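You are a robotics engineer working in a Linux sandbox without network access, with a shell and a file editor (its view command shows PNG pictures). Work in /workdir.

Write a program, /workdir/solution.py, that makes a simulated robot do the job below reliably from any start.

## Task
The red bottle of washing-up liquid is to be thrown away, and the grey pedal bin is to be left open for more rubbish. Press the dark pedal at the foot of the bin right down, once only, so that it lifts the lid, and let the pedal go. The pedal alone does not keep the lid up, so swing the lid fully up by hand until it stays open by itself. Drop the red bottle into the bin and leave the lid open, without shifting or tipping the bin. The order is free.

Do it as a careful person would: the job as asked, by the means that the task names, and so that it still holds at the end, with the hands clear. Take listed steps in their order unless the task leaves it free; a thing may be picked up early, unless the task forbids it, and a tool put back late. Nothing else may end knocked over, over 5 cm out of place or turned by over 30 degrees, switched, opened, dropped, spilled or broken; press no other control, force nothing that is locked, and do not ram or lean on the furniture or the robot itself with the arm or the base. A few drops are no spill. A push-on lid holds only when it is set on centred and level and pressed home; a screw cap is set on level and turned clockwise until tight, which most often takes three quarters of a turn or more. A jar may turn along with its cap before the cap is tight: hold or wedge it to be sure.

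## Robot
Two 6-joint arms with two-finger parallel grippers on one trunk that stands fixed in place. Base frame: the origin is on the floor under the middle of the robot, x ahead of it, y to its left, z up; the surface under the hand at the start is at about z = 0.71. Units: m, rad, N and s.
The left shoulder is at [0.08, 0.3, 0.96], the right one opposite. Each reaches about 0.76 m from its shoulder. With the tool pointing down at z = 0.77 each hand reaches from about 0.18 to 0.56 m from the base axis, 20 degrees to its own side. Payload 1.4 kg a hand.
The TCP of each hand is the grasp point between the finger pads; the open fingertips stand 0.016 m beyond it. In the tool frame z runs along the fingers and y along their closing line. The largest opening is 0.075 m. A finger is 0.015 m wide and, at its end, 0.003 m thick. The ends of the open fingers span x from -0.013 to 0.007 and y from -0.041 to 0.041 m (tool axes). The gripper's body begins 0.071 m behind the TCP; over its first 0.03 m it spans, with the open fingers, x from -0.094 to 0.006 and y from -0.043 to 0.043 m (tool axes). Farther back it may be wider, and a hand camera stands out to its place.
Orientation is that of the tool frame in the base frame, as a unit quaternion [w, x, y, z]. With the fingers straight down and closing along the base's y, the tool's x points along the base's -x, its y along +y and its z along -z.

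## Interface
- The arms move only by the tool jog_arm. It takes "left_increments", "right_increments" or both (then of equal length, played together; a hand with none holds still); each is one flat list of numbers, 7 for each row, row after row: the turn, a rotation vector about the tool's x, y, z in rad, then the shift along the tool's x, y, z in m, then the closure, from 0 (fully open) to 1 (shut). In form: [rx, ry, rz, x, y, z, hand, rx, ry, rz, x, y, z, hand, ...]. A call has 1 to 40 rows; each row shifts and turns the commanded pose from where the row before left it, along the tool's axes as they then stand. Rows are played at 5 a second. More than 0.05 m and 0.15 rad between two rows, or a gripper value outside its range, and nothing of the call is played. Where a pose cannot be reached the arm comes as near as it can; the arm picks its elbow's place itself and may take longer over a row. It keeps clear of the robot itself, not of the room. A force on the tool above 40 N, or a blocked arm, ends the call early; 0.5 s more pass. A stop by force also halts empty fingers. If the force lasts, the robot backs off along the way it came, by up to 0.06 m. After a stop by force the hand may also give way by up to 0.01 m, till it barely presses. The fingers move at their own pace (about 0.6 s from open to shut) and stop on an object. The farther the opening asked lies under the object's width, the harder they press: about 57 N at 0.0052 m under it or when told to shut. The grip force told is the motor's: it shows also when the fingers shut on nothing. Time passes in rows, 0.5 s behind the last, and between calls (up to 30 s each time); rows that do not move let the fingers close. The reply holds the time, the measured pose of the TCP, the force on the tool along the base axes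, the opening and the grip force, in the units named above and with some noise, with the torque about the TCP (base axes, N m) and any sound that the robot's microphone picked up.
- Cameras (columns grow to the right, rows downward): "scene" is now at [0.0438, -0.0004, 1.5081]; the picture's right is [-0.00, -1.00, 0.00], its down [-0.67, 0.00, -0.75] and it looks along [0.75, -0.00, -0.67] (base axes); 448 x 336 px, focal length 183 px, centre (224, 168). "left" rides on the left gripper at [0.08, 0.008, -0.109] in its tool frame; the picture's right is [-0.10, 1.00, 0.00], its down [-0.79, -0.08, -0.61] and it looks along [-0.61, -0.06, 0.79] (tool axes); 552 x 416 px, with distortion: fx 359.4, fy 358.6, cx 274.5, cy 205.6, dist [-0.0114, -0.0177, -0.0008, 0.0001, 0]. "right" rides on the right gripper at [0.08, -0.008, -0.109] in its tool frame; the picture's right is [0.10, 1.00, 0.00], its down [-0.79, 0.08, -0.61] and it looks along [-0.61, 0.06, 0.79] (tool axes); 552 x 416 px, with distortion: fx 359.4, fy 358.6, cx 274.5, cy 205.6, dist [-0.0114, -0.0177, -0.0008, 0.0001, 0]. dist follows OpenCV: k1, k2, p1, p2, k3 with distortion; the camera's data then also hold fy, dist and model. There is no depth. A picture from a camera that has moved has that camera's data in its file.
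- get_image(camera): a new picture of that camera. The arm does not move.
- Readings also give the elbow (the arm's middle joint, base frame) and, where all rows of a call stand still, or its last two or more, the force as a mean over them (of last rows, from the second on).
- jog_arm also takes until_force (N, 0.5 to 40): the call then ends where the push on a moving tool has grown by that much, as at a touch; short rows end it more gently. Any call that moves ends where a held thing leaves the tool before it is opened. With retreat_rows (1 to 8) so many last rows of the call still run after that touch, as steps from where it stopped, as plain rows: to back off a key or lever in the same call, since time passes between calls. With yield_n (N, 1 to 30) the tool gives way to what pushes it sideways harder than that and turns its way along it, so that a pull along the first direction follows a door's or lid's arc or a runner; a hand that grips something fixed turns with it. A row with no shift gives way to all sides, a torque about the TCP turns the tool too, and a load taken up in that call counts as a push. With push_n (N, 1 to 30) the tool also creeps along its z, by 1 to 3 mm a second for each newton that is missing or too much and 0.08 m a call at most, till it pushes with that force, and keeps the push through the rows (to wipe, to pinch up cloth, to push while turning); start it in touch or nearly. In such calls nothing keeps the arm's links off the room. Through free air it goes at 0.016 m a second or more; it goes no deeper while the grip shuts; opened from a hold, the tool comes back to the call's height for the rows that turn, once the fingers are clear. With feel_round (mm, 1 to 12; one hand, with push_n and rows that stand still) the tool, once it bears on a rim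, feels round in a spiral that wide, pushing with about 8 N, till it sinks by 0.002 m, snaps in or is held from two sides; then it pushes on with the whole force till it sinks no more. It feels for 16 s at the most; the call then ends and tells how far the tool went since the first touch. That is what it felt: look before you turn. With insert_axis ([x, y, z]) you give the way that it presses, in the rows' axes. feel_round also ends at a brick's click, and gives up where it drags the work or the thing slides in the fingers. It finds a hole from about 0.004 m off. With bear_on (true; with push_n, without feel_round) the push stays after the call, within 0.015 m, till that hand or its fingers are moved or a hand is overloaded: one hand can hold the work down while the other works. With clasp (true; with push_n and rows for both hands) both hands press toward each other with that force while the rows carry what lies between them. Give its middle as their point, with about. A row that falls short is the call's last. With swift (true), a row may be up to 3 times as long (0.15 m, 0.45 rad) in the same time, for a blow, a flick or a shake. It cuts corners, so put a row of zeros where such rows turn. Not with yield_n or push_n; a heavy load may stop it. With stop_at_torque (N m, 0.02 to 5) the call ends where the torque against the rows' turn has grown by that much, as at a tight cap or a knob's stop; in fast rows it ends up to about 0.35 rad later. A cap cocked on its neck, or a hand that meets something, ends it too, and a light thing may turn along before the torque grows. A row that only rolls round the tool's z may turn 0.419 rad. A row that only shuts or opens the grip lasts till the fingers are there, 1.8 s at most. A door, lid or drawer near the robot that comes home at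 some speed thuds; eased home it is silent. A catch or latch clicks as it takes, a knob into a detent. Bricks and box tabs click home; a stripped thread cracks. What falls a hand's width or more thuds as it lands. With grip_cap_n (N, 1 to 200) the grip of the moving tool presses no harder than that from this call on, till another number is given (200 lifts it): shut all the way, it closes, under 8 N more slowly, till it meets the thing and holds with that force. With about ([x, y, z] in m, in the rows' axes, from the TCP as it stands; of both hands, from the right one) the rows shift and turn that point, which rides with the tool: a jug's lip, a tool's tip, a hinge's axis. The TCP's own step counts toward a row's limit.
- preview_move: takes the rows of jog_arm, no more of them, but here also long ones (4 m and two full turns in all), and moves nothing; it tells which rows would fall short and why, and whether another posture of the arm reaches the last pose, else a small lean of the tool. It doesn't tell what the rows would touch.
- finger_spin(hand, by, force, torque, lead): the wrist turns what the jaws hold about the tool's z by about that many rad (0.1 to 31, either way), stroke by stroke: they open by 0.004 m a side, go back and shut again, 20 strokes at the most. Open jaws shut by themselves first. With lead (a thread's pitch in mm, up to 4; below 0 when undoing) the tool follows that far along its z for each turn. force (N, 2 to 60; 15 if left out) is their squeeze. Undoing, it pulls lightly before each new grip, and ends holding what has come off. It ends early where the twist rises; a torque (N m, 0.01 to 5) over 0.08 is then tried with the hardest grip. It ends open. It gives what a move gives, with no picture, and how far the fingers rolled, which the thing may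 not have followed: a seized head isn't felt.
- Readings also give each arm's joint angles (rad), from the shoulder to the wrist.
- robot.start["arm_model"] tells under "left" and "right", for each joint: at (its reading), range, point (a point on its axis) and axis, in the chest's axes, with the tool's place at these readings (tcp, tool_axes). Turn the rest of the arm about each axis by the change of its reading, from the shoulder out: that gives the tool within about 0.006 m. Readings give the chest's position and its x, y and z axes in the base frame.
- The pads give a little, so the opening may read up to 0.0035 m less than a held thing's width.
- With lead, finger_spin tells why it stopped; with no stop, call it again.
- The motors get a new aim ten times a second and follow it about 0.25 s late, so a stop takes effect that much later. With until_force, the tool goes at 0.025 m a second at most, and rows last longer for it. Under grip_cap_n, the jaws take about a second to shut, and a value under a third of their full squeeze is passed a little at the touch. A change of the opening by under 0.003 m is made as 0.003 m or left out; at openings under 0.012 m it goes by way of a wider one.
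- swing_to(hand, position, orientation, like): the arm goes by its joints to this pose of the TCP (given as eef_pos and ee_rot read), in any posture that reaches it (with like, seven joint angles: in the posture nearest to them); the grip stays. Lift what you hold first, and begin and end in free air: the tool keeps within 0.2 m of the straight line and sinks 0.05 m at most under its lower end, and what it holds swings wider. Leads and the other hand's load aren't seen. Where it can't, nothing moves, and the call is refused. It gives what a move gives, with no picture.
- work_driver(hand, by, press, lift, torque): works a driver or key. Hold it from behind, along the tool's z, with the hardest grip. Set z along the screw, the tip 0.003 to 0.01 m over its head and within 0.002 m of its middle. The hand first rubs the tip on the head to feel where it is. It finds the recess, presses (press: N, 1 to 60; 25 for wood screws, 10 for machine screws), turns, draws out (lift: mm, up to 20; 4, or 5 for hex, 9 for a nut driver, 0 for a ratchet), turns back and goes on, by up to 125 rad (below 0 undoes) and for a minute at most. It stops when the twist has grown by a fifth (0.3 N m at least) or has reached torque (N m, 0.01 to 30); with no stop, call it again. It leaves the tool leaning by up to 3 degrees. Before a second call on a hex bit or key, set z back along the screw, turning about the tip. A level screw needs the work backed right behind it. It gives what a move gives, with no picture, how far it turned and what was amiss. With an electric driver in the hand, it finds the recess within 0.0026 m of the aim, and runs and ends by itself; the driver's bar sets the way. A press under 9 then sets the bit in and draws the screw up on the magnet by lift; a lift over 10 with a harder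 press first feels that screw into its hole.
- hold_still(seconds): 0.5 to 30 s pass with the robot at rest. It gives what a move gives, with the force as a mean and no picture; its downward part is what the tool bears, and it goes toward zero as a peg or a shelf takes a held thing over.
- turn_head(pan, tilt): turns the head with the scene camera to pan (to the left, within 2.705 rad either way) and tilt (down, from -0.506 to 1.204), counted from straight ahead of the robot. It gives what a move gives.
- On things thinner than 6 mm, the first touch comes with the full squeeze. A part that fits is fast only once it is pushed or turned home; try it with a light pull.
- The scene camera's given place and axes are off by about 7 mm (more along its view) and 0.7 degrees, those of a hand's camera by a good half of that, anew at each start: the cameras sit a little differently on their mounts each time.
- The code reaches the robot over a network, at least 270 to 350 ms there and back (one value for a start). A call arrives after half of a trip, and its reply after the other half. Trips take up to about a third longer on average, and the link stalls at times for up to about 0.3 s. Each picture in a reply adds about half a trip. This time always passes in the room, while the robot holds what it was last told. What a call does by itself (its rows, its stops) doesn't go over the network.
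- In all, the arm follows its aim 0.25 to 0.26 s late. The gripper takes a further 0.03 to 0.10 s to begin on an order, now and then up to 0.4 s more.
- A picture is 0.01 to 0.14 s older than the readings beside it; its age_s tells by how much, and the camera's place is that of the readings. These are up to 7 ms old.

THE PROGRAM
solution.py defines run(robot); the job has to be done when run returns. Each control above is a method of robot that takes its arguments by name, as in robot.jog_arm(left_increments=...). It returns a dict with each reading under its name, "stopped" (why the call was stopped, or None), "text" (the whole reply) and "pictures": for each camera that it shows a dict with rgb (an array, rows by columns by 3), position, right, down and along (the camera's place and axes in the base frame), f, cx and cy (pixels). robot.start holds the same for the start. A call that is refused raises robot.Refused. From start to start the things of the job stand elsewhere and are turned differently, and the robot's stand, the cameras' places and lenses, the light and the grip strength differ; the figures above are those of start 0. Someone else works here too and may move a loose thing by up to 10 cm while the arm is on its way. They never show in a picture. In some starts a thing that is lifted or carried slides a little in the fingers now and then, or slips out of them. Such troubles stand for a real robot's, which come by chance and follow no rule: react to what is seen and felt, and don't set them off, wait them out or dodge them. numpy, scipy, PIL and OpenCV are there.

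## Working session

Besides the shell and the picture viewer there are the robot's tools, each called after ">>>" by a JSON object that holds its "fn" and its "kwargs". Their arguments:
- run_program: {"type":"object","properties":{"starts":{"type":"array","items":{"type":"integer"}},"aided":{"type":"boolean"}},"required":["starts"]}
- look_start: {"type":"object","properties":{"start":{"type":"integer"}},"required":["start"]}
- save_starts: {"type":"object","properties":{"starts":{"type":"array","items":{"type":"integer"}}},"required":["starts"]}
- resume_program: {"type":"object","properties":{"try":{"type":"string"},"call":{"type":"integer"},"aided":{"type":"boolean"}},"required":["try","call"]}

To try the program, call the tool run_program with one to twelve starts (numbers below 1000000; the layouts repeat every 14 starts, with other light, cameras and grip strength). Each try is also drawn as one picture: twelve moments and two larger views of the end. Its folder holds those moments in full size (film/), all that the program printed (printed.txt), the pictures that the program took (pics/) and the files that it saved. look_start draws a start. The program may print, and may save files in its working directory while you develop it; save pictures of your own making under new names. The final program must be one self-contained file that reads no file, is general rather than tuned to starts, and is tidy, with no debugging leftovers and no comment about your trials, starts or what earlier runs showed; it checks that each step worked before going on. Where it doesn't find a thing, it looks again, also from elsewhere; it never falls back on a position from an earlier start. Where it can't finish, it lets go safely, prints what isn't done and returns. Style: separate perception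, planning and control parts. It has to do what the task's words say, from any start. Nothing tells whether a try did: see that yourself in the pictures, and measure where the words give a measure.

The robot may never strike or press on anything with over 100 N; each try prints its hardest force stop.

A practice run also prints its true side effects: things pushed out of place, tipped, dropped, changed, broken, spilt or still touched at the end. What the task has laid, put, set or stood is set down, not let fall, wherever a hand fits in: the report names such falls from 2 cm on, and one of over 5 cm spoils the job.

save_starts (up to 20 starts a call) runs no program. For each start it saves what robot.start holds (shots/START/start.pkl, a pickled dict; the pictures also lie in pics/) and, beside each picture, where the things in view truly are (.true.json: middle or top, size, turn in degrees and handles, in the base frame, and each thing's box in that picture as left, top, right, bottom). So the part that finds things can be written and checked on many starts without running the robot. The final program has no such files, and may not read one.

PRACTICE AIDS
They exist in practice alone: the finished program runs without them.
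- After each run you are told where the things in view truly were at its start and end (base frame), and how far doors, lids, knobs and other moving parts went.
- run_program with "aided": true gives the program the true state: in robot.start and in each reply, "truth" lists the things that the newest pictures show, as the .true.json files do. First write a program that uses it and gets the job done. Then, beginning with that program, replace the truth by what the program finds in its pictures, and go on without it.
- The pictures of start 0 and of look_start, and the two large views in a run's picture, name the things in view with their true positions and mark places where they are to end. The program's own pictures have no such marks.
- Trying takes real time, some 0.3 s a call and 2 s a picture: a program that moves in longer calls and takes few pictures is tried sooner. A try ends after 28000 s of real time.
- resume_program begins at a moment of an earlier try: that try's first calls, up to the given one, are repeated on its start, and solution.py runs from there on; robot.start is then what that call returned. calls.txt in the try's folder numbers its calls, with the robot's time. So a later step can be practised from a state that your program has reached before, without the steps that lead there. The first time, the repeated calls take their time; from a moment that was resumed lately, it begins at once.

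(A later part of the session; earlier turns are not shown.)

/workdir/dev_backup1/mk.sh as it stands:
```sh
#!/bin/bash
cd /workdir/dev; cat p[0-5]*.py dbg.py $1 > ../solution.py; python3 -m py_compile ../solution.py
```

View /workdir/pics/a.png

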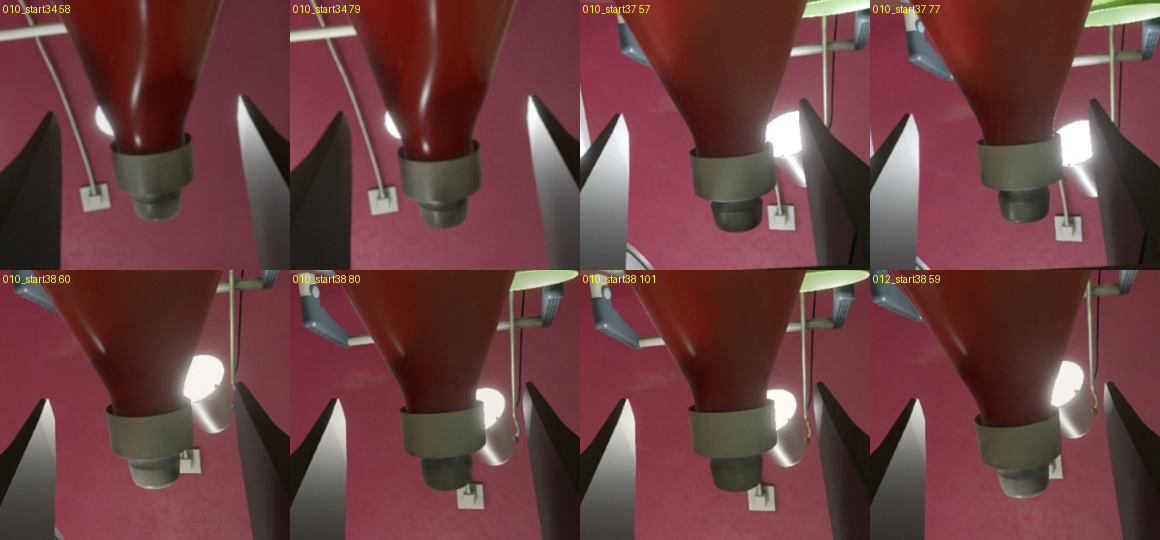

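```bash
cd /workdir; wc -l dev/p[0-6]*.py dev/dbg.py; cat dev/mk.sh dev/sum.sh; cat dev/p0_head.py dev/p1_shapes.py
```

```text
   59 dev/p0_head.py
   96 dev/p1_shapes.py
  237 dev/p2_see.py
  122 dev/p3_arm.py
  236 dev/p4_plan.py
  187 dev/p5_ctl.py
  275 dev/p6_job.py
   40 dev/dbg.py
 1252 total
#!/bin/bash
cd /workdir/dev; cat p[0-6]*.py dbg.py $1 > ../solution.py; python3 -m py_compile ../solution.py
#!/bin/bash
# short table of the bottle part of a run
grep -E "${2:-take_bottle|carry|let_go|set_down|lift}" runs/$1/detail.txt | grep -v 'w 7[45]  |.*, 0) $' | sed -E 's/<[a-z_]+//; s/\| [-0-9.]+ [0-9.]+ \([^)]*\)/|/; s/stopped in row/ROW/; s/\((left|right) hand\): the held.*one\./SLIP/' | cut -c1-140
"""Throw the red bottle into the pedal bin and leave the lid open.

One hand holds the pedal down while the other swings the lid fully up. Then the
bottle is taken by its neck, lowered into the bin and let go.

The file has four parts: the shapes of the things, perception (pictures to
places), planning (places to clear arm paths) and control (the steps of the job,
each with its check). Units are m, rad, N and s, in the robot's base frame.
"""
from dataclasses import astuple, dataclass, replace
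from itertools import product

import cv2
import numpy as np
from scipy import ndimage
from scipy.spatial import cKDTree, distance
from scipy.spatial.transform import Rotation, Slerp

rad = np.radians
UP = np.array([0.0, 0.0, 1.0])


class Unfinished(Exception):
    """A step of the job could not be done."""


def turn_about(axis, angle):
    """Rotation matrices about base axis 0, 1 or 2, for an array of angles."""
    angle = np.asarray(angle, float)
    i, j = (axis + 1) % 3, (axis + 2) % 3
    out = np.zeros(angle.shape + (3, 3))
    out[..., axis, axis] = 1.0
    out[..., i, i] = out[..., j, j] = np.cos(angle)
    out[..., j, i] = np.sin(angle)
    out[..., i, j] = -np.sin(angle)
    return out


def rotation_vector(matrix):
    return Rotation.from_matrix(matrix).as_rotvec()


def rotation_matrix(vector):
    return Rotation.from_rotvec(vector).as_matrix()


def length(vectors):
    return np.linalg.norm(vectors, axis=-1)


def unit(vectors):
    return vectors / length(vectors)[..., None]


def grid(*axes):
    """Every combination of the given values, one array for each axis."""
    return np.array(list(product(*axes)), float).T


# ------------------------------------------------------------------ shapes

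DESK_Z = 0.71

BIN_RADIUS = 0.125
RIM_Z = DESK_Z + 0.345
HINGE = np.array([0.125, 0.0, DESK_Z + 0.349])          # in the bin's axes
LID_RADIUS = 0.126
LID_THICKNESS = 0.032
LID_BY_PEDAL = rad(68)                                  # as far as the pedal lifts the lid
LID_OPEN = rad(94)
PEDAL_MIDDLE = np.array([-0.151, 0.0, DESK_Z + 0.043])  # of its top, in the bin's axes
PEDAL_TRAVEL = 0.028

COLLAR_MIDDLE = 0.202                                   # over the bottle's foot
COLLAR_WIDTH = 0.031
STANDING_Z, LYING_Z = DESK_Z + COLLAR_MIDDLE, DESK_Z + 0.025    # the collar's heights


@dataclass(frozen=True)
class Bin:
    """The bin's place. Its own x runs from the pedal to the hinge."""
    x: float
    y: float
    yaw: float
    lid: float

    @property
    def axes(self):
        return turn_about(2, self.yaw)

    @property
    def lid_axes(self):
        return self.axes @ turn_about(1, self.lid)

    def point(self, local):
        return np.asarray(local) @ self.axes.T + [self.x, self.y, 0.0]

    def lid_point(self, local):
        """A point given from the hinge, in the axes of the shut lid."""
        return np.asarray(local) @ self.lid_axes.T + self.point(HINGE)


@dataclass(frozen=True)
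class Bottle:
    """The bottle's place: the middle of its collar, where its flat side faces, and how far it is tipped that way."""
    x: float
    y: float
    z: float
    yaw: float
    tilt: float

    @property
    def collar(self):
        return np.array([self.x, self.y, self.z])

    @property
    def axes(self):
        return turn_about(2, self.yaw) @ turn_about(1, self.tilt)

    @property
    def upright(self):
        return abs(self.tilt) < rad(30)

    def point(self, local):
        """A point given from the middle of the bottle's foot."""
        return (np.asarray(local) - COLLAR_MIDDLE * UP) @ self.axes.T + self.collar


def rings(*profile):
    """Points on level circles about the z axis, each given as (radius, height); a pair of radii gives an oval."""
    around = turn_about(2, np.linspace(0, 2 * np.pi, 40, endpoint=False))[:, :2, 0]
    return np.vstack([np.column_stack([around * radius, np.full(40, height)]) for radius, height in profile])


def slab(x, y, z, rounding):
    """Points on a box with rounded upright edges that spans the ranges x, -y to y, and z."""
    corners = product((x[0] + rounding, x[1] - rounding), (rounding - y, y - rounding), z)
    return np.vstack([rings((rounding, 0.0))[::5] + corner for corner in corners])


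# The convex parts whose outlines the cameras see.
PEDAL = slab((-0.024, 0.024), 0.046, (-0.009, 0.0), 0.012) + PEDAL_MIDDLE
LID = rings((LID_RADIUS, 0.001), (LID_RADIUS, 0.0055), (0.112, 0.018), (0.06, 0.03)) - [0.123, 0.0, 0.0]
TAB = slab((-0.2675, -0.245), 0.0345, (0.001, 0.008), 0.004)
RIM = rings((0.123, RIM_Z - 0.011), (0.123, RIM_Z))
WALL = rings(*[(0.122, DESK_Z + height) for height in (0.02, 0.07, 0.12, 0.334)])
FOOT = rings((BIN_RADIUS, DESK_Z), (BIN_RADIUS, DESK_Z + 0.02))

NOZZLE = rings((0.0098, 0.209), (0.0098, 0.222), (0.0077, 0.225))
COLLAR = rings((COLLAR_WIDTH / 2, 0.195), (COLLAR_WIDTH / 2, 0.209))
SHOULDER = rings((0.0113, 0.1945), ((0.0162, 0.0194), 0.175), ((0.022, 0.032), 0.15), ((0.025, 0.039), 0.125),
                 ((0.021, 0.033), 0.085))
BELLY = rings(((0.021, 0.033), 0.085), ((0.025, 0.04), 0.02), ((0.022, 0.037), 0.0))
```

```bash
cd /workdir; cat dev/p2_see.py
```

```text
# -------------------------------------------------------------- perception

class View:
    """One picture, with its camera and its edges.

    The camera is not quite where it is said to be. Its error is a shift and a turn about a pivot: the
    camera itself on the head, the wrist on a hand. It is expected within doubt of the given error.
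    """
    TURN_COST = 6.0     # what an edge's wrong direction counts as, in grains for each radian

    def __init__(self, picture, error=None, wrist=None):
        self.position = np.array(picture["position"])
        self.axes = np.array([picture[name] for name in ("right", "down", "along")])
        self.focal = np.array([picture["f"], picture.get("fy", picture["f"])])
        self.centre = np.array([picture["cx"], picture["cy"]]) - 0.5
        self.size = picture["rgb"].shape[1::-1]
        self.error = np.zeros(6) if error is None else error
        if wrist is None:
            self.pivot, self.grain = self.position, 1.0
            self.doubt = np.repeat([0.006, rad(0.35)], 3) * (1.0 if error is None else 0.15)
        else:
            self.pivot, self.grain, self.doubt = wrist, 2.0, np.repeat([0.008, rad(2.5)], 3)

        lens = np.vstack([np.column_stack([np.diag(self.focal), self.centre]), UP])
        maps = cv2.initUndistortRectifyMap(lens, np.array(picture.get("dist", np.zeros(5))), None, lens,
                                           self.size, cv2.CV_32FC1)
        self.rgb = cv2.remap(picture["rgb"].astype(np.float32), *maps, cv2.INTER_LINEAR,
                             borderMode=cv2.BORDER_REPLICATE)
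        red, green, blue = np.log(np.moveaxis(self.rgb, -1, 0) + 8)
        redness, blueness = (ndimage.gaussian_filter(channel - green, 0.6 * self.grain) for channel in (red, blue))
        self.grey = np.hypot(redness, blueness) < 0.22
        self.scarlet = (redness > 0.8) & (blueness < 0) & (blueness > -0.5 * redness)

        # An outline round a grey thing runs where the redness rises outwards; other edges must be stronger.
        bright = find_edges(0.3 * red + 0.5 * green + 0.2 * blue, 0.7 * self.grain, 0.2)
        coloured = find_edges(red - green, 1.2 * self.grain, 0.07)
        self.edges = np.vstack([bright, bright * [1, 1, -1, -1, 1], coloured, coloured * [1, 1, -1, -1, 3]])
        self.tree = cKDTree(self.keys(self.edges[:, :2], self.edges[:, 2:4], self.edges[:, 4]))

    def keys(self, pixels, normals, faintness):
        return np.column_stack([pixels / self.grain, self.TURN_COST * normals, faintness])

    def nearest_edges(self, pixels, normals, reach):
        """For each outline point, the edge that suits it best, and how well (0 to 1)."""
        keys = self.keys(pixels, normals, np.zeros(len(pixels)))
        misfit, index = self.tree.query(keys, distance_upper_bound=3 * reach)
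        return self.edges[np.minimum(index, len(self.edges) - 1), :2], np.exp(-0.5 * (misfit / reach) ** 2)

    def project(self, points, error):
        moved = (points - self.pivot - error[:3]) @ rotation_matrix(error[3:]) + self.pivot
        local = (moved - self.position) @ self.axes.T
        return self.centre + self.focal * local[..., :2] / np.maximum(local[..., 2:], 0.02)

    def shows(self, pixels):
        return np.all((pixels > 2) & (pixels < np.subtract(self.size, 3)), -1)

    def share(self, mask, points):
        """The share of the points that show within a mask."""
        pixels = self.project(points, self.error)
        columns, rows = np.rint(pixels[self.shows(pixels)]).astype(int).T
        return mask[rows, columns].sum() / len(points)

    def point_at(self, pixel, z):
        """About where the ray through a pixel meets a level plane."""
        ray = rotation_matrix(self.error[3:]) @ (np.append((pixel - self.centre) / self.focal, 1.0) @ self.axes)
        return self.position + ray * (z - self.position[2]) / ray[2]


def find_edges(channel, blur, clear_step):
    """Rows (x, y, uphill x, uphill y, faintness) for the edges of a channel; a clear step has faintness 1."""
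    dx, dy = (ndimage.gaussian_filter(channel, blur, order) for order in ((0, 1), (1, 0)))
    step = np.hypot(dx, dy) * blur * np.sqrt(2 * np.pi)
    rows, columns = np.nonzero(step > clear_step / 4)
    pixels, normals = np.column_stack([columns, rows]), unit(np.column_stack([dx[rows, columns], dy[rows, columns]]))
    before, here, after = (ndimage.map_coordinates(step, (pixels + way * normals).T[::-1], order=1, mode="nearest")
                           for way in (-1, 0, 1))
    offset = 0.5 * (after - before) / np.maximum(2 * here - before - after, 1e-9)
    return np.column_stack([pixels + offset[:, None] * normals, normals, clear_step / here])[here > np.maximum(before, after)]


class Outline:
    """Evenly spaced points on what a view shows of the outlines of convex parts, given nearest first."""

    def __init__(self, view, parts, error):
        corners = view.project(np.vstack(parts), error)
        pieces, nearer, first = [], [], 0
        for number, part in enumerate(parts):
            hull = cv2.convexHull(corners[first:first + len(part)].astype(np.float32), returnPoints=False)[:, 0]
            ends = first + np.append(hull, hull[0])
            first += len(part)
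            sides = np.diff(corners[ends], axis=0)
            outward = unit(sides + 1e-9)[:, ::-1] * [1, -1]
            marks = np.append(0.0, np.cumsum(length(sides)))
            side, share = np.divmod(np.interp(np.arange(0, marks[-1], 2 * view.grain), marks, range(len(ends))), 1)
            side = side.astype(int)
            pixels = corners[ends[side]] + share[:, None] * sides[side]
            seen = view.shows(pixels)
            for normals, levels in nearer:
                seen &= (pixels @ normals.T - levels).max(-1) > view.grain
            nearer.append((outward, (corners[ends[:-1]] * outward).sum(-1)))
            pieces.append([item[seen] for item in (ends[side], ends[side + 1], share, pixels, outward[side],
                                                   np.full(len(side), number))])
        self.start, self.end, self.share, self.pixels, self.normals, self.part = map(np.concatenate, zip(*pieces))

    def moved(self, corners):
        return corners[self.start] + self.share[:, None] * (corners[self.end] - corners[self.start])


@dataclass(frozen=True)
class Fit:
    """A shape's figures and the camera's error that lay its outline on a view's edges, and how well."""
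    figures: np.ndarray
    error: np.ndarray
    score: float
    matched: np.ndarray     # for each part, the share of its outline that lies on edges


def fit_shape(view, shape, guess, spread, trials=None, tries=6):
    """Fit shape(*figures), a list of convex parts, to a view.

    The figures are expected within spread of guess. The fit begins from the best few of the trial
    figures; without any, figures and camera errors are drawn from what is expected.
    """
    expected, spread = np.append(guess, view.error), np.append(spread, view.doubt)
    if trials is None:
        states = expected + spread * np.random.default_rng(0).normal(size=(1500, len(spread)))
    else:
        states = np.array([np.append(figures, view.error) for figures in trials])

    def match(state, reach):
        outline = Outline(view, shape(*state[:-6]), state[-6:])
        return outline, *view.nearest_edges(outline.pixels, outline.normals, reach)

    def refine(state):
        for reach in (5.0, 4.0, 3.0, 3.0, 2.0, 2.0, 1.5, 1.5, 1.5):
            outline, edges, weights = match(state, reach)
            nudged = [outline.moved(view.project(np.vstack(shape(*other[:-6])), other[-6:]))
                      for other in state + 1e-3 * np.diag(spread)]
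            slopes = ((nudged - outline.pixels) * outline.normals).sum(-1) / 1e-3 / view.grain
            misses = ((edges - outline.pixels) * outline.normals).sum(-1) / view.grain
            weighted = 2 * slopes * weights / reach ** 2
            state = state + spread * np.linalg.solve(weighted @ slopes.T + np.eye(len(state)),
                                                     weighted @ misses - (state - expected) / spread)
        outline, _, weights = match(state, 1.5)
        sums, counts = (np.bincount(outline.part, each, len(shape(*guess))) for each in (weights, None))
        score = (weights - 0.2).sum() - 0.5 * np.sum(((state - expected) / spread) ** 2)
        return Fit(state[:-6], state[-6:], score, sums / np.maximum(counts, 5))

    rough = [(match(state, 3.0)[2] - 0.5).sum() for state in states]
    return max(map(refine, states[np.argsort(rough)[-tries:]]), key=lambda fit: fit.score)


def bin_parts(*figures):
    bin_ = Bin(*figures)
    return [bin_.point(PEDAL), bin_.lid_point(LID), bin_.lid_point(TAB), *map(bin_.point, (RIM, WALL, FOOT))]


def find_bin(view, yaw, lid):
    """Search the desk in the head's view. Gives the bin and the camera's error, or None."""
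    core = rings(*[(0.1, DESK_Z + height) for height in (0.05, 0.15, 0.25, 0.34)])[::4]
    places = grid(np.arange(0.3, 0.9, 0.01), np.arange(-0.5, 0.5, 0.01)).T
    places = [(x, y) for x, y in places if view.share(view.grey, core + [x, y, 0.0]) > 0.8]
    if not places:
        return None
    x, y = fit_shape(view, lambda x, y: bin_parts(x, y, yaw, lid)[1:], (0.5, 0.0), (0.5, 0.5), places).figures
    turns = [(x, y, yaw + turn) for turn in rad(np.arange(-80, 81, 8))]
    fit = fit_shape(view, lambda *place: bin_parts(*place, lid), (x, y, yaw), (0.05, 0.05, 2.0), turns, len(turns))
    note('bin', fit)
    pedal, lid_seen, _, _, wall, _ = fit.matched
    return (Bin(*fit.figures, lid), fit.error) if pedal > 0.42 and lid_seen > 0.6 and wall > 0.6 else None


def find_lid(view, bin_):
    """How far the lid stands open in the head's view, or None."""
    def shape(*figures):
        return bin_parts(*figures)[1:]

    trials = [astuple(replace(bin_, lid=angle)) for angle in rad(np.arange(0, 101, 2))]
    fit = fit_shape(view, shape, astuple(bin_), (0.001, 0.001, rad(1), 2.0), trials, tries=4)
    note('lid', fit)
    return fit.figures[3] if fit.matched[0] > 0.35 else None


def find_pedal(view, bin_):
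    """Find the pedal in a hand's view. Gives the hand's error, or None."""
    def shape(*place):
        return [Bin(*place, 0.0).point(part) for part in (PEDAL, WALL, FOOT)]

    fit = fit_shape(view, shape, astuple(bin_)[:3], (0.001, 0.001, rad(1)), tries=10)
    note('pedal', fit)
    pedal, wall, _ = fit.matched
    return fit.error if pedal > 0.35 and wall > 0.4 else None


def fit_bottle(view, parts, guess, spread, trials=None):
    """Fit these parts of the bottle, listed from the top down. The fit's shares are in that order, too."""
    way = 1 if (view.position - guess.collar) @ guess.axes[:, 2] > 0 else -1

    def shape(*figures):
        return [Bottle(*figures).point(part) for part in parts[::way]]

    fit = fit_shape(view, shape, astuple(guess), spread, trials and list(map(astuple, trials)), tries=10)
    return replace(fit, matched=fit.matched[::way])


def find_bottle(view, bin_):
    """Search a view for the bottle, standing or lying on the desk, not in the bin. Gives it, or None."""
    red_core = rings((0.008, 0.12), (0.008, 0.135), (0.008, 0.15))[::10]
    opening = cv2.convexHull(np.rint(view.project(bin_.point(RIM), view.error)).astype(np.int32))
    blobs, count = ndimage.label(cv2.fillConvexPoly(view.scarlet.astype(np.uint8), opening, 0))
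    sizes = np.bincount(blobs.ravel())
    fits = []
    for blob in sorted(range(1, count + 1), key=lambda blob: -sizes[blob])[:3]:
        pixel = np.array(ndimage.center_of_mass(blobs == blob))[::-1]
        standing = [Bottle(*view.point_at(pixel, DESK_Z + 0.135)[:2] + (dx, dy), STANDING_Z, yaw, 0.0)
                    for dx, dy, yaw in product(*[np.arange(-0.05, 0.051, 0.01)] * 2, rad([0, 45, 90, 135]))]
        lying = [Bottle(*(view.point_at(pixel, LYING_Z) + turn_about(2, yaw) @ (along, across, 0.0))[:2], LYING_Z,
                        yaw, np.pi / 2)
                 for along, across, yaw in product(np.arange(0.03, 0.14, 0.01), (-0.01, 0.0, 0.01),
                                                   rad(np.arange(0, 360, 10)))]
        for trials, spread in ((standing, (0.1, 0.1, 0.001, 3.0, rad(1))), (lying, (0.1, 0.1, 0.005, 3.0, rad(4)))):
            trials = [bottle for bottle in trials if view.share(view.scarlet, bottle.point(red_core)) > 0.6]
            if trials:
                fits.append(fit_bottle(view, (NOZZLE, COLLAR, SHOULDER, BELLY), trials[len(trials) // 2], spread, trials))
    best = max(fits, key=lambda fit: fit.score, default=None)
    note('bottle', best)
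    return Bottle(*best.figures) if best and best.score > 15 and best.matched[1:3].min() > 0.45 else None


def find_cap(view, bottle):
    """Find the bottle's cap in a hand's near view. Gives the bottle and the hand's error, or None."""
    spread = (0.015, 0.015, 0.001, rad(20), rad(1)) if bottle.upright else (0.015, 0.015, 0.004, rad(4), rad(3))
    fit = fit_bottle(view, (NOZZLE, COLLAR, SHOULDER), bottle, spread)
    note('cap', fit)
    return (Bottle(*fit.figures), fit.error) if fit.matched.min() > 0.45 and fit.matched.mean() > 0.62 else None
```

```bash
cd /workdir; cat dev/p3_arm.py dev/p4_plan.py
```

```text
# ---------------------------------------------------------------- planning

LEVEL_TOOL = np.array([[0.0, 0.0, 1.0], [0.0, 1.0, 0.0], [-1.0, 0.0, 0.0]])
FINGERTIP = np.array([0.0, 0.0, 0.016])             # in the tool's axes
FULL_OPENING = 0.075


def tool_axes(heading, pitch, roll=0.0):
    """The tool's axes; pitch is 0 with level fingers and a right angle with them down."""
    return turn_about(2, heading) @ turn_about(1, pitch) @ LEVEL_TOOL @ turn_about(2, roll)


def heading_of(tool):
    """The heading of a tool whose closing line is about level."""
    return np.arctan2(-tool[..., 0, 1], tool[..., 1, 1])


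def hand_balls(opening):
    """Balls (x, y, z, radius) that cover the hand, in the tool's axes; the fingertips come first."""
    gap = opening / 2
    tips = [(0.0, s * (gap + 0.002), z, 0.006) for z in (0.010, -0.005) for s in (-1, 1)]
    fingers = [(x, s * (gap + y), z, r) for x, y, z, r in (
        (-0.018, 0.004, -0.008, 0.007), (-0.002, 0.006, -0.026, 0.009), (-0.032, 0.007, -0.024, 0.009),
        (-0.003, 0.014, -0.050, 0.012), (-0.032, 0.014, -0.048, 0.012), (-0.055, 0.012, -0.044, 0.012),
        (-0.086, 0.015, -0.060, 0.012)) for s in (-1, 1)]
    slide = [(x, y, -0.072, 0.014) for x in (-0.005, -0.044, -0.083) for y in (-0.033, 0.0, 0.033)]
    motors = [(-0.044, 0.0, z, 0.033) for z in (-0.10, -0.13, -0.16, -0.19)]
    camera = [(0.015, 0.0, -0.125, 0.012), (0.05, 0.0, -0.125, 0.012), (0.089, 0.0, -0.121, 0.028)]
    return np.array(tips + fingers + slide + motors + camera)


TIP_BALLS, FINGER_BALLS = 4, 18


class ArmModel:
    """Closed-form kinematics of one arm, for arrays of postures.

    A posture is (heading, shoulder, elbow, wrist pitch, wrist yaw, roll).
    """
    SHOULDER_OUT, UPPER_ARM, FOREARM, FOREARM_RISE, WRIST = 0.02, 0.264, 0.245, 0.06, 0.0739
    TCP_FROM_WRIST = np.array([0.044, 0.0, 0.1664])
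    STIFFNESS = np.array([80.0, 80.0, 80.0, 10.0, 10.0, 10.0])      # N m / rad

    def __init__(self, start, side):
        model = start["arm_model"][side]
        points = np.array(model["point"]) + start["chest position"]
        self.side = side
        self.base = np.array([points[0, 0], points[0, 1], points[1, 2]])
        limits = np.array(model["range"])[[0, 1, 3, 4, 5, 6]]
        limits[0] = -rad(100), rad(100)
        limits[4] -= np.pi / 2
        self.limits = limits

    def frames(self, posture):
        """The joints' places (shoulder, elbow, bend, wrist pitch, wrist yaw), the wrist's axes, the tool's."""
        heading, shoulder, elbow, pitch, yaw, roll = np.moveaxis(posture, -1, 0)
        plane = turn_about(2, heading)
        upper, fore, wrist = (plane @ turn_about(1, a - np.pi / 2)
                              for a in (shoulder, shoulder + elbow, shoulder + elbow + pitch))
        steps = [self.base + self.SHOULDER_OUT * plane[..., 0], self.UPPER_ARM * upper[..., 0],
                 self.FOREARM_RISE * fore[..., 2], self.FOREARM * fore[..., 0], self.WRIST * wrist[..., 0]]
        tool = wrist @ turn_about(2, yaw) @ LEVEL_TOOL @ turn_about(2, roll)
        return np.cumsum(steps, axis=0), wrist, tool

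    def pose(self, posture):
        joints, _, tool = self.frames(posture)
        return joints[-1] + tool @ self.TCP_FROM_WRIST, tool

    def posture(self, position, tool):
        """The posture for a pose, and the angle that it has to spare (below 0: out of reach)."""
        wrist = position - tool @ self.TCP_FROM_WRIST - self.base
        heading = np.arctan2(wrist[..., 1], wrist[..., 0])
        local = turn_about(2, -heading) @ tool
        yaw = np.arcsin(np.clip(local[..., 1, 2], -1, 1))
        lean = np.pi / 2 + np.arctan2(-local[..., 2, 2], local[..., 0, 2])
        roll = np.arctan2(local[..., 1, 0], local[..., 1, 1])
        out = length(wrist[..., :2]) - self.SHOULDER_OUT - self.WRIST * np.sin(lean)
        high = wrist[..., 2] - self.WRIST * np.cos(lean)
        span, upper, fore = np.hypot(out, high), self.UPPER_ARM, np.hypot(self.FOREARM, self.FOREARM_RISE)
        bend = np.arccos(np.clip((span ** 2 - upper ** 2 - fore ** 2) / (2 * upper * fore), -1, 1))
        shoulder = np.arctan2(out, high) - np.arctan2(fore * np.sin(bend), upper + fore * np.cos(bend))
        elbow = bend + np.arctan2(self.FOREARM_RISE, self.FOREARM)
        posture = np.stack([heading, shoulder, elbow, lean - shoulder - elbow, yaw, roll], -1)
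        spare = np.minimum(posture - self.limits[:, 0], self.limits[:, 1] - posture).min(-1)
        stretch = bend - 0.15 - 10 * np.maximum(span - upper - fore, 0)
        return posture, np.minimum(spare, stretch)

    def levers(self, posture):
        """How far the fingertips rise for each radian of each joint."""
        position, tool = self.pose(posture[..., None, :] + 1e-4 * np.eye(7, 6))
        height = (position + tool @ FINGERTIP)[..., 2]
        return (height[..., :6] - height[..., 6:]) / 1e-4

    def give(self, posture):
        """How far the soft joints turn for each newton that pushes the fingertips up."""
        return self.levers(posture) / self.STIFFNESS

    def balls(self, posture, opening, hanging=None):
        """Middles and radii of balls that cover the hand, the arm and, last, what hangs from the hand.

        Those of a hanging thing are given from the TCP, in level axes with x ahead of the hand.
        """
        (shoulder, elbow, bend, pitch, yaw), wrist, tool = self.frames(posture)
        tcp = (yaw + tool @ self.TCP_FROM_WRIST)[..., None, :]
        links = [(yaw + 0.068 * wrist[..., 2], 0.042), (pitch, 0.048), (elbow, 0.062)]
        links += [(bend + t * (pitch - bend), 0.052 - 0.018 * t) for t in (0.05, 0.25, 0.45, 0.65, 0.85)]
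        links += [(shoulder + t * (elbow - shoulder), 0.048) for t in (0.5, 0.75)]
        hand = hand_balls(opening)
        middles = [tcp + hand[:, :3] @ np.swapaxes(tool, -1, -2), np.stack([middle for middle, _ in links], -2)]
        radii = [hand[:, 3], [radius for _, radius in links]]
        if hanging is not None:
            middles.append(tcp + hanging[:, :3] @ turn_about(2, -heading_of(tool)))
            radii.append(hanging[:, 3])
        return np.concatenate(middles, -2), np.concatenate(radii)


def box_gap(*overs):
    """Signed distance to a box or a cylinder, from how far a point lies beyond each of its bounds."""
    overs = np.stack(np.broadcast_arrays(*overs), -1)
    return length(np.maximum(overs, 0)) + np.minimum(overs.max(-1), 0)


@dataclass(frozen=True)
class Room:
    """What one arm has to keep clear of."""
    bin: Bin
    bottle: Bottle
    other_arm: tuple

    CLUTTER_Z = DESK_Z + 0.11       # the desk counts as bare only before the pedal and round the bottle

    def gaps(self, points):
        """For each obstacle, the points' signed distances to it."""
        z = points[..., 2]
        in_bin = (points - self.bin.point([0.0, 0.0, 0.0])) @ self.bin.axes
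        in_lid = (points - self.bin.point(HINGE)) @ self.bin.lid_axes
        from_pedal = in_bin - PEDAL_MIDDLE
        from_disc = in_lid - [-HINGE[0], 0.0, LID_THICKNESS / 2 - 0.002]
        from_tab = np.abs(in_lid - [-0.262, 0.0, 0.002]) - [0.014, 0.037, 0.005]
        from_axis = length(in_bin[..., :2])
        bare = np.maximum(0.22 - length(from_pedal[..., :2]), BIN_RADIUS - from_axis)
        gaps = {
            "wall": box_gap(np.abs(from_axis - BIN_RADIUS + 0.005) - 0.005, z - RIM_Z),
            "lid": np.minimum(box_gap(length(from_disc[..., :2]) - LID_RADIUS,
                                      np.abs(from_disc[..., 2]) - LID_THICKNESS / 2),
                              box_gap(*np.moveaxis(from_tab, -1, 0))),
            "pedal": box_gap(np.abs(from_pedal[..., 0]) - 0.028, np.abs(from_pedal[..., 1]) - 0.046,
                             from_pedal[..., 2]),
            "desk": z - DESK_Z,
            "trunk": np.minimum(box_gap(points[..., 0] - 0.15, z - 0.88),
                                box_gap(length(points[..., :2]) - 0.07, z - 1.6)),
        }
        middles, radii = self.other_arm
        flat = points.reshape(-1, 3)
        gaps["other arm"] = (distance.cdist(flat, middles) - radii).min(-1).reshape(z.shape) - 0.02
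        if self.bottle is not None:
            balls = bottle_balls(self.bottle)
            gaps["bottle"] = (distance.cdist(flat, balls[:, :3]) - balls[:, 3]).min(-1).reshape(z.shape)
            bare = np.maximum(bare, 0.2 - length((points - self.bottle.point(0.14 * UP))[..., :2]))
        gaps["clutter"] = box_gap(z - self.CLUTTER_Z, bare)
        return gaps


def bottle_balls(bottle):
    """Balls (x, y, z, radius) that cover the bottle, however it is turned about its axis."""
    heights, radii = np.array([(0.025, 0.043), (0.06, 0.042), (0.095, 0.042), (0.13, 0.042), (0.16, 0.033),
                               (0.185, 0.02), (0.205, 0.016), (0.217, 0.01)]).T
    return np.column_stack([bottle.point(heights[:, None] * UP), radii])


@dataclass(frozen=True)
class Planner:
    """Judges and finds poses and paths for one arm with a given opening and load."""
    model: ArmModel
    room: Room
    opening: float
    hanging: np.ndarray = None

    def with_lid(self, angle):
        return replace(self, room=replace(self.room, bin=replace(self.room.bin, lid=angle)))

    def clearance(self, postures, touching=None):
        """The least gap in each posture. Touching maps an obstacle to the balls that may meet it."""
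        middles, radii = self.model.balls(postures, self.opening, self.hanging)
        least = np.inf
        for name, gap in self.room.gaps(middles).items():
            gap = gap - radii
            if touching and name in touching:
                gap[..., touching[name]] = np.inf
            least = np.minimum(least, gap.min(-1))
        return least

    def merit(self, positions, tools, touching=None):
        """The clearance of each pose, cut down where a joint is near its limit."""
        postures, spare = self.model.posture(positions, tools)
        merit = 0.2 * (spare - 0.05)
        within = merit > 0
        if within.any():
            merit[within] = np.minimum(merit[within], self.clearance(postures[within], touching))
        return merit

    def path(self, start, goal, margin=0.04):
        """Postures from start to goal, straight if that is clear, else by one or two places between. Or None.

        Near the ends, the margin shrinks to the clearance that they have. A hand with a load stays level.
        """
        ends = np.array([start, goal])
        end_gaps = self.clearance(ends) - 0.003
        end_places = self.model.pose(ends)[0]

        def shortfall(routes, steps):
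            postures = route_postures(routes, steps)
            places, tools = self.model.pose(postures)
            away = length(places[..., None, :] - end_places)
            wanted = np.minimum(margin, (end_gaps + 0.25 * np.maximum(away - 0.01, 0)).min(-1))
            lack = wanted - self.clearance(postures)
            if self.hanging is not None:
                lack = np.maximum(lack, np.abs(tools[..., 2, 1]) - 0.15)
            return lack.max(-1)

        if shortfall(ends[None], 60)[0] <= 0:
            return route_postures(ends, 60)
        rng = np.random.default_rng(0)
        low, high = self.model.limits.T + [[0.1], [-0.1]]
        for spread in (0.15, 0.25, 0.35, 0.5, 0.5, 0.7, 0.7, 0.9):
            shares = np.sort(rng.uniform(0, 1, (250, 2, 1)), axis=1)
            offsets = spread * (rng.normal(size=(250, 1, 6)) + 0.5 * rng.normal(size=(250, 2, 6)))
            between = np.clip(start + shares * (goal - start) + offsets, low, high)
            routes = np.concatenate([np.tile(start, (250, 1, 1)), between, np.tile(goal, (250, 1, 1))], 1)
            routes = routes[shortfall(routes, 5) <= 0]
            for route in routes[np.argsort(length(np.diff(routes, axis=1)).sum(-1))]:
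                if shortfall(route[None], 30)[0] <= 0:
                    return route_postures(route, 30)
        return None


def route_postures(routes, steps):
    """Evenly spaced postures along each leg of routes (..., corner, joint)."""
    shares = np.arange(1, steps + 1)[:, None] / steps
    legs = routes[..., :-1, None, :] + shares * np.diff(routes, axis=-2)[..., None, :]
    return np.concatenate([routes[..., :1, :], legs.reshape(routes.shape[:-2] + (-1, 6))], -2)


def bearing(model, point):
    away = point - model.base
    return np.arctan2(away[..., 1], away[..., 0])


def rest_pose(model):
    """Where a hand waits, clear of the desk and of the head's view."""
    return np.array([0.27, np.copysign(0.33, model.base[1]), 0.98]), tool_axes(0.0, rad(80))


def plan_retreat(planner, position, tool):
    """A place a short way back along the fingers and up."""
    back, rise = grid((0.0, 0.04, 0.08), (0.0, 0.04, 0.08))
    places = position - back[:, None] * tool[:, 2] + rise[:, None] * UP
    merit = planner.merit(places, np.tile(tool, (len(places), 1, 1)))
    return places[np.argmax(np.minimum(merit, 0.03) + 0.1 * back + 0.05 * rise)]


PRESS_POINT = PEDAL_MIDDLE + [-0.008, 0.0, 0.0]
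TIPS = slice(0, TIP_BALLS)


def plan_press(planner):
    """The tool's axes for pressing the pedal with the shut fingertips, and their merit."""
    bin_ = planner.room.bin
    point = bin_.point(PRESS_POINT)
    swing, pitch, roll = grid(rad(np.arange(-50, 51, 10)), rad(np.arange(40, 81, 5)), rad(np.arange(-90, 91, 15)))
    tools = tool_axes(bearing(planner.model, point) + swing, pitch, roll)
    touching = {"pedal": slice(0, FINGER_BALLS), "desk": slice(0, FINGER_BALLS)}
    merit = np.min([planner.merit(point + rise * UP - tools @ FINGERTIP, tools, touching)
                    for rise in (0.05, 0.0, -PEDAL_TRAVEL)], 0)
    best = np.argmax(np.minimum(merit, 0.035) + 0.008 * pitch - 0.004 * np.abs(swing) - 0.002 * np.abs(roll))
    return tools[best], merit[best]


def plan_push(planner):
    """Where on the lid's underside the shut fingertips push it up, the tool's axes, and their merit."""
    bin_ = planner.room.bin
    reach, side, swing, pitch, roll = grid((0.17, 0.19, 0.21), (-0.05, -0.025, 0.0, 0.025, 0.05),
                                           rad(np.arange(-45, 46, 15)), rad([-30, -20, -10, 0]), rad([-50, -25, 0, 25, 50]))
    spots = np.column_stack([-reach, side, np.full_like(reach, -0.002)])
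    tools = tool_axes(bearing(planner.model, bin_.point(HINGE)) + swing, pitch, roll)
    merit = np.inf
    for lid, hand in ((LID_BY_PEDAL, LID_BY_PEDAL - rad(14)), (LID_BY_PEDAL,) * 2, (LID_OPEN,) * 2):
        tips = replace(bin_, lid=hand).lid_point(spots)
        merit = np.minimum(merit, planner.with_lid(lid).merit(tips - tools @ FINGERTIP, tools, {"lid": slice(0, 10)}))
    square = tools[:, :, 2] @ bin_.axes[:, 0]
    best = np.argmax(np.minimum(merit, 0.025) + 0.02 * square + 0.1 * reach - 0.05 * np.abs(side) - 0.003 * np.abs(roll))
    return spots[best], tools[best], merit[best]


NECK = 0.196 * UP                                   # where the bottle is gripped, from its foot
GRIP_POINT = np.array([-0.003, 0.0, -0.004])        # where that is to lie, in the tool's axes
STAND_OFF = 0.10
LIFT = 0.075


def grip_place(bottle, tools):
    return bottle.point(NECK) - tools @ GRIP_POINT


def plan_grip(planner):
    """The tool's axes for taking the bottle by its neck, with the closing line level, and their merit."""
    bottle = planner.room.bottle
    swing, pitch = grid(rad(np.arange(-60, 61, 5)), rad(np.arange(0, 61, 5)))
    tools = tool_axes(bearing(planner.model, bottle.collar) + swing, pitch)
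    touching = {"bottle": slice(0, FINGER_BALLS)}
    merit = np.min([planner.merit(grip_place(bottle, tools) + offset, tools, touching)
                    for offset in (-STAND_OFF * tools[..., 2], 0.0, LIFT * UP)], 0)
    best = np.argmax(np.minimum(merit, 0.035) - 0.01 * np.abs(pitch - rad(10)) - 0.015 * np.abs(swing))
    return tools[best], merit[best]


def hanging_balls(*leans):
    """Balls that cover the held bottle, with its foot swung ahead by any of these angles."""
    return np.vstack([bottle_balls(Bottle(0.0, 0.0, 0.0, 0.0, -lean))[:6] for lean in leans])


# To reach over the bin the hand points up. The bottle leans along with it, until it swivels in the fingers.
CARRIED = hanging_balls(0.0, rad(22))
NOD = rad(12)                                       # the hand takes so much of that back on its way into the bin
LOWERED = hanging_balls(rad(-5), rad(10))


def plan_drop(planner, source):
    """Three poses that bring the held bottle from its source into the bin: beside, over and in it. Or None."""
    model = planner.model
    middle = planner.room.bin.point([0.0, 0.0, RIM_Z + COLLAR_MIDDLE])
    heading = bearing(model, middle)
    ahead = turn_about(2, heading)[:, 0]

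    short, rise, pitch = grid(np.arange(0.03, 0.061, 0.005), (0.035, 0.045, 0.055), rad(np.arange(-25, 11, 2.5)))
    places, tools = middle - short[:, None] * ahead + rise[:, None] * UP, tool_axes(heading, pitch)
    spare = model.posture(places, tools)[1]
    best = np.argmax(np.minimum(spare, 0.3) - 4 * short + 4 * rise + 0.1 * pitch)
    over, middle, pitch = (places[best], tools[best]), middle + rise[best] * UP, pitch[best]
    if spare[best] < 0.05:
        return None

    away, round_ = grid(np.arange(0.22, 0.33, 0.02), rad(np.arange(-180, 180, 5)))
    places = middle + away[:, None] * turn_about(2, round_)[..., 0]
    tools = tool_axes(bearing(model, places), pitch)
    merit = np.min([replace(planner, hanging=CARRIED).merit(places - drop * UP, tools) for drop in (0.0, 0.1)], 0)
    best = np.argmax(np.minimum(merit, 0.045) - 0.1 * length((places - source)[:, :2]))
    beside = places[best], tools[best]
    if merit[best] < 0.02:
        return None

    short, sink = grid((0.01, 0.02, 0.03), np.arange(0.08, 0.22, 0.01))
    places, tools = middle - short[:, None] * ahead - sink[:, None] * UP, tool_axes(heading, pitch + NOD + 0 * sink)
    merit = replace(planner, hanging=LOWERED).merit(places, tools)
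    best = np.argmax(np.minimum(merit, 0.03) + 0.05 * sink - 0.03 * short)
    return (beside, over, (places[best], tools[best])) if merit[best] > 0.015 else None
```

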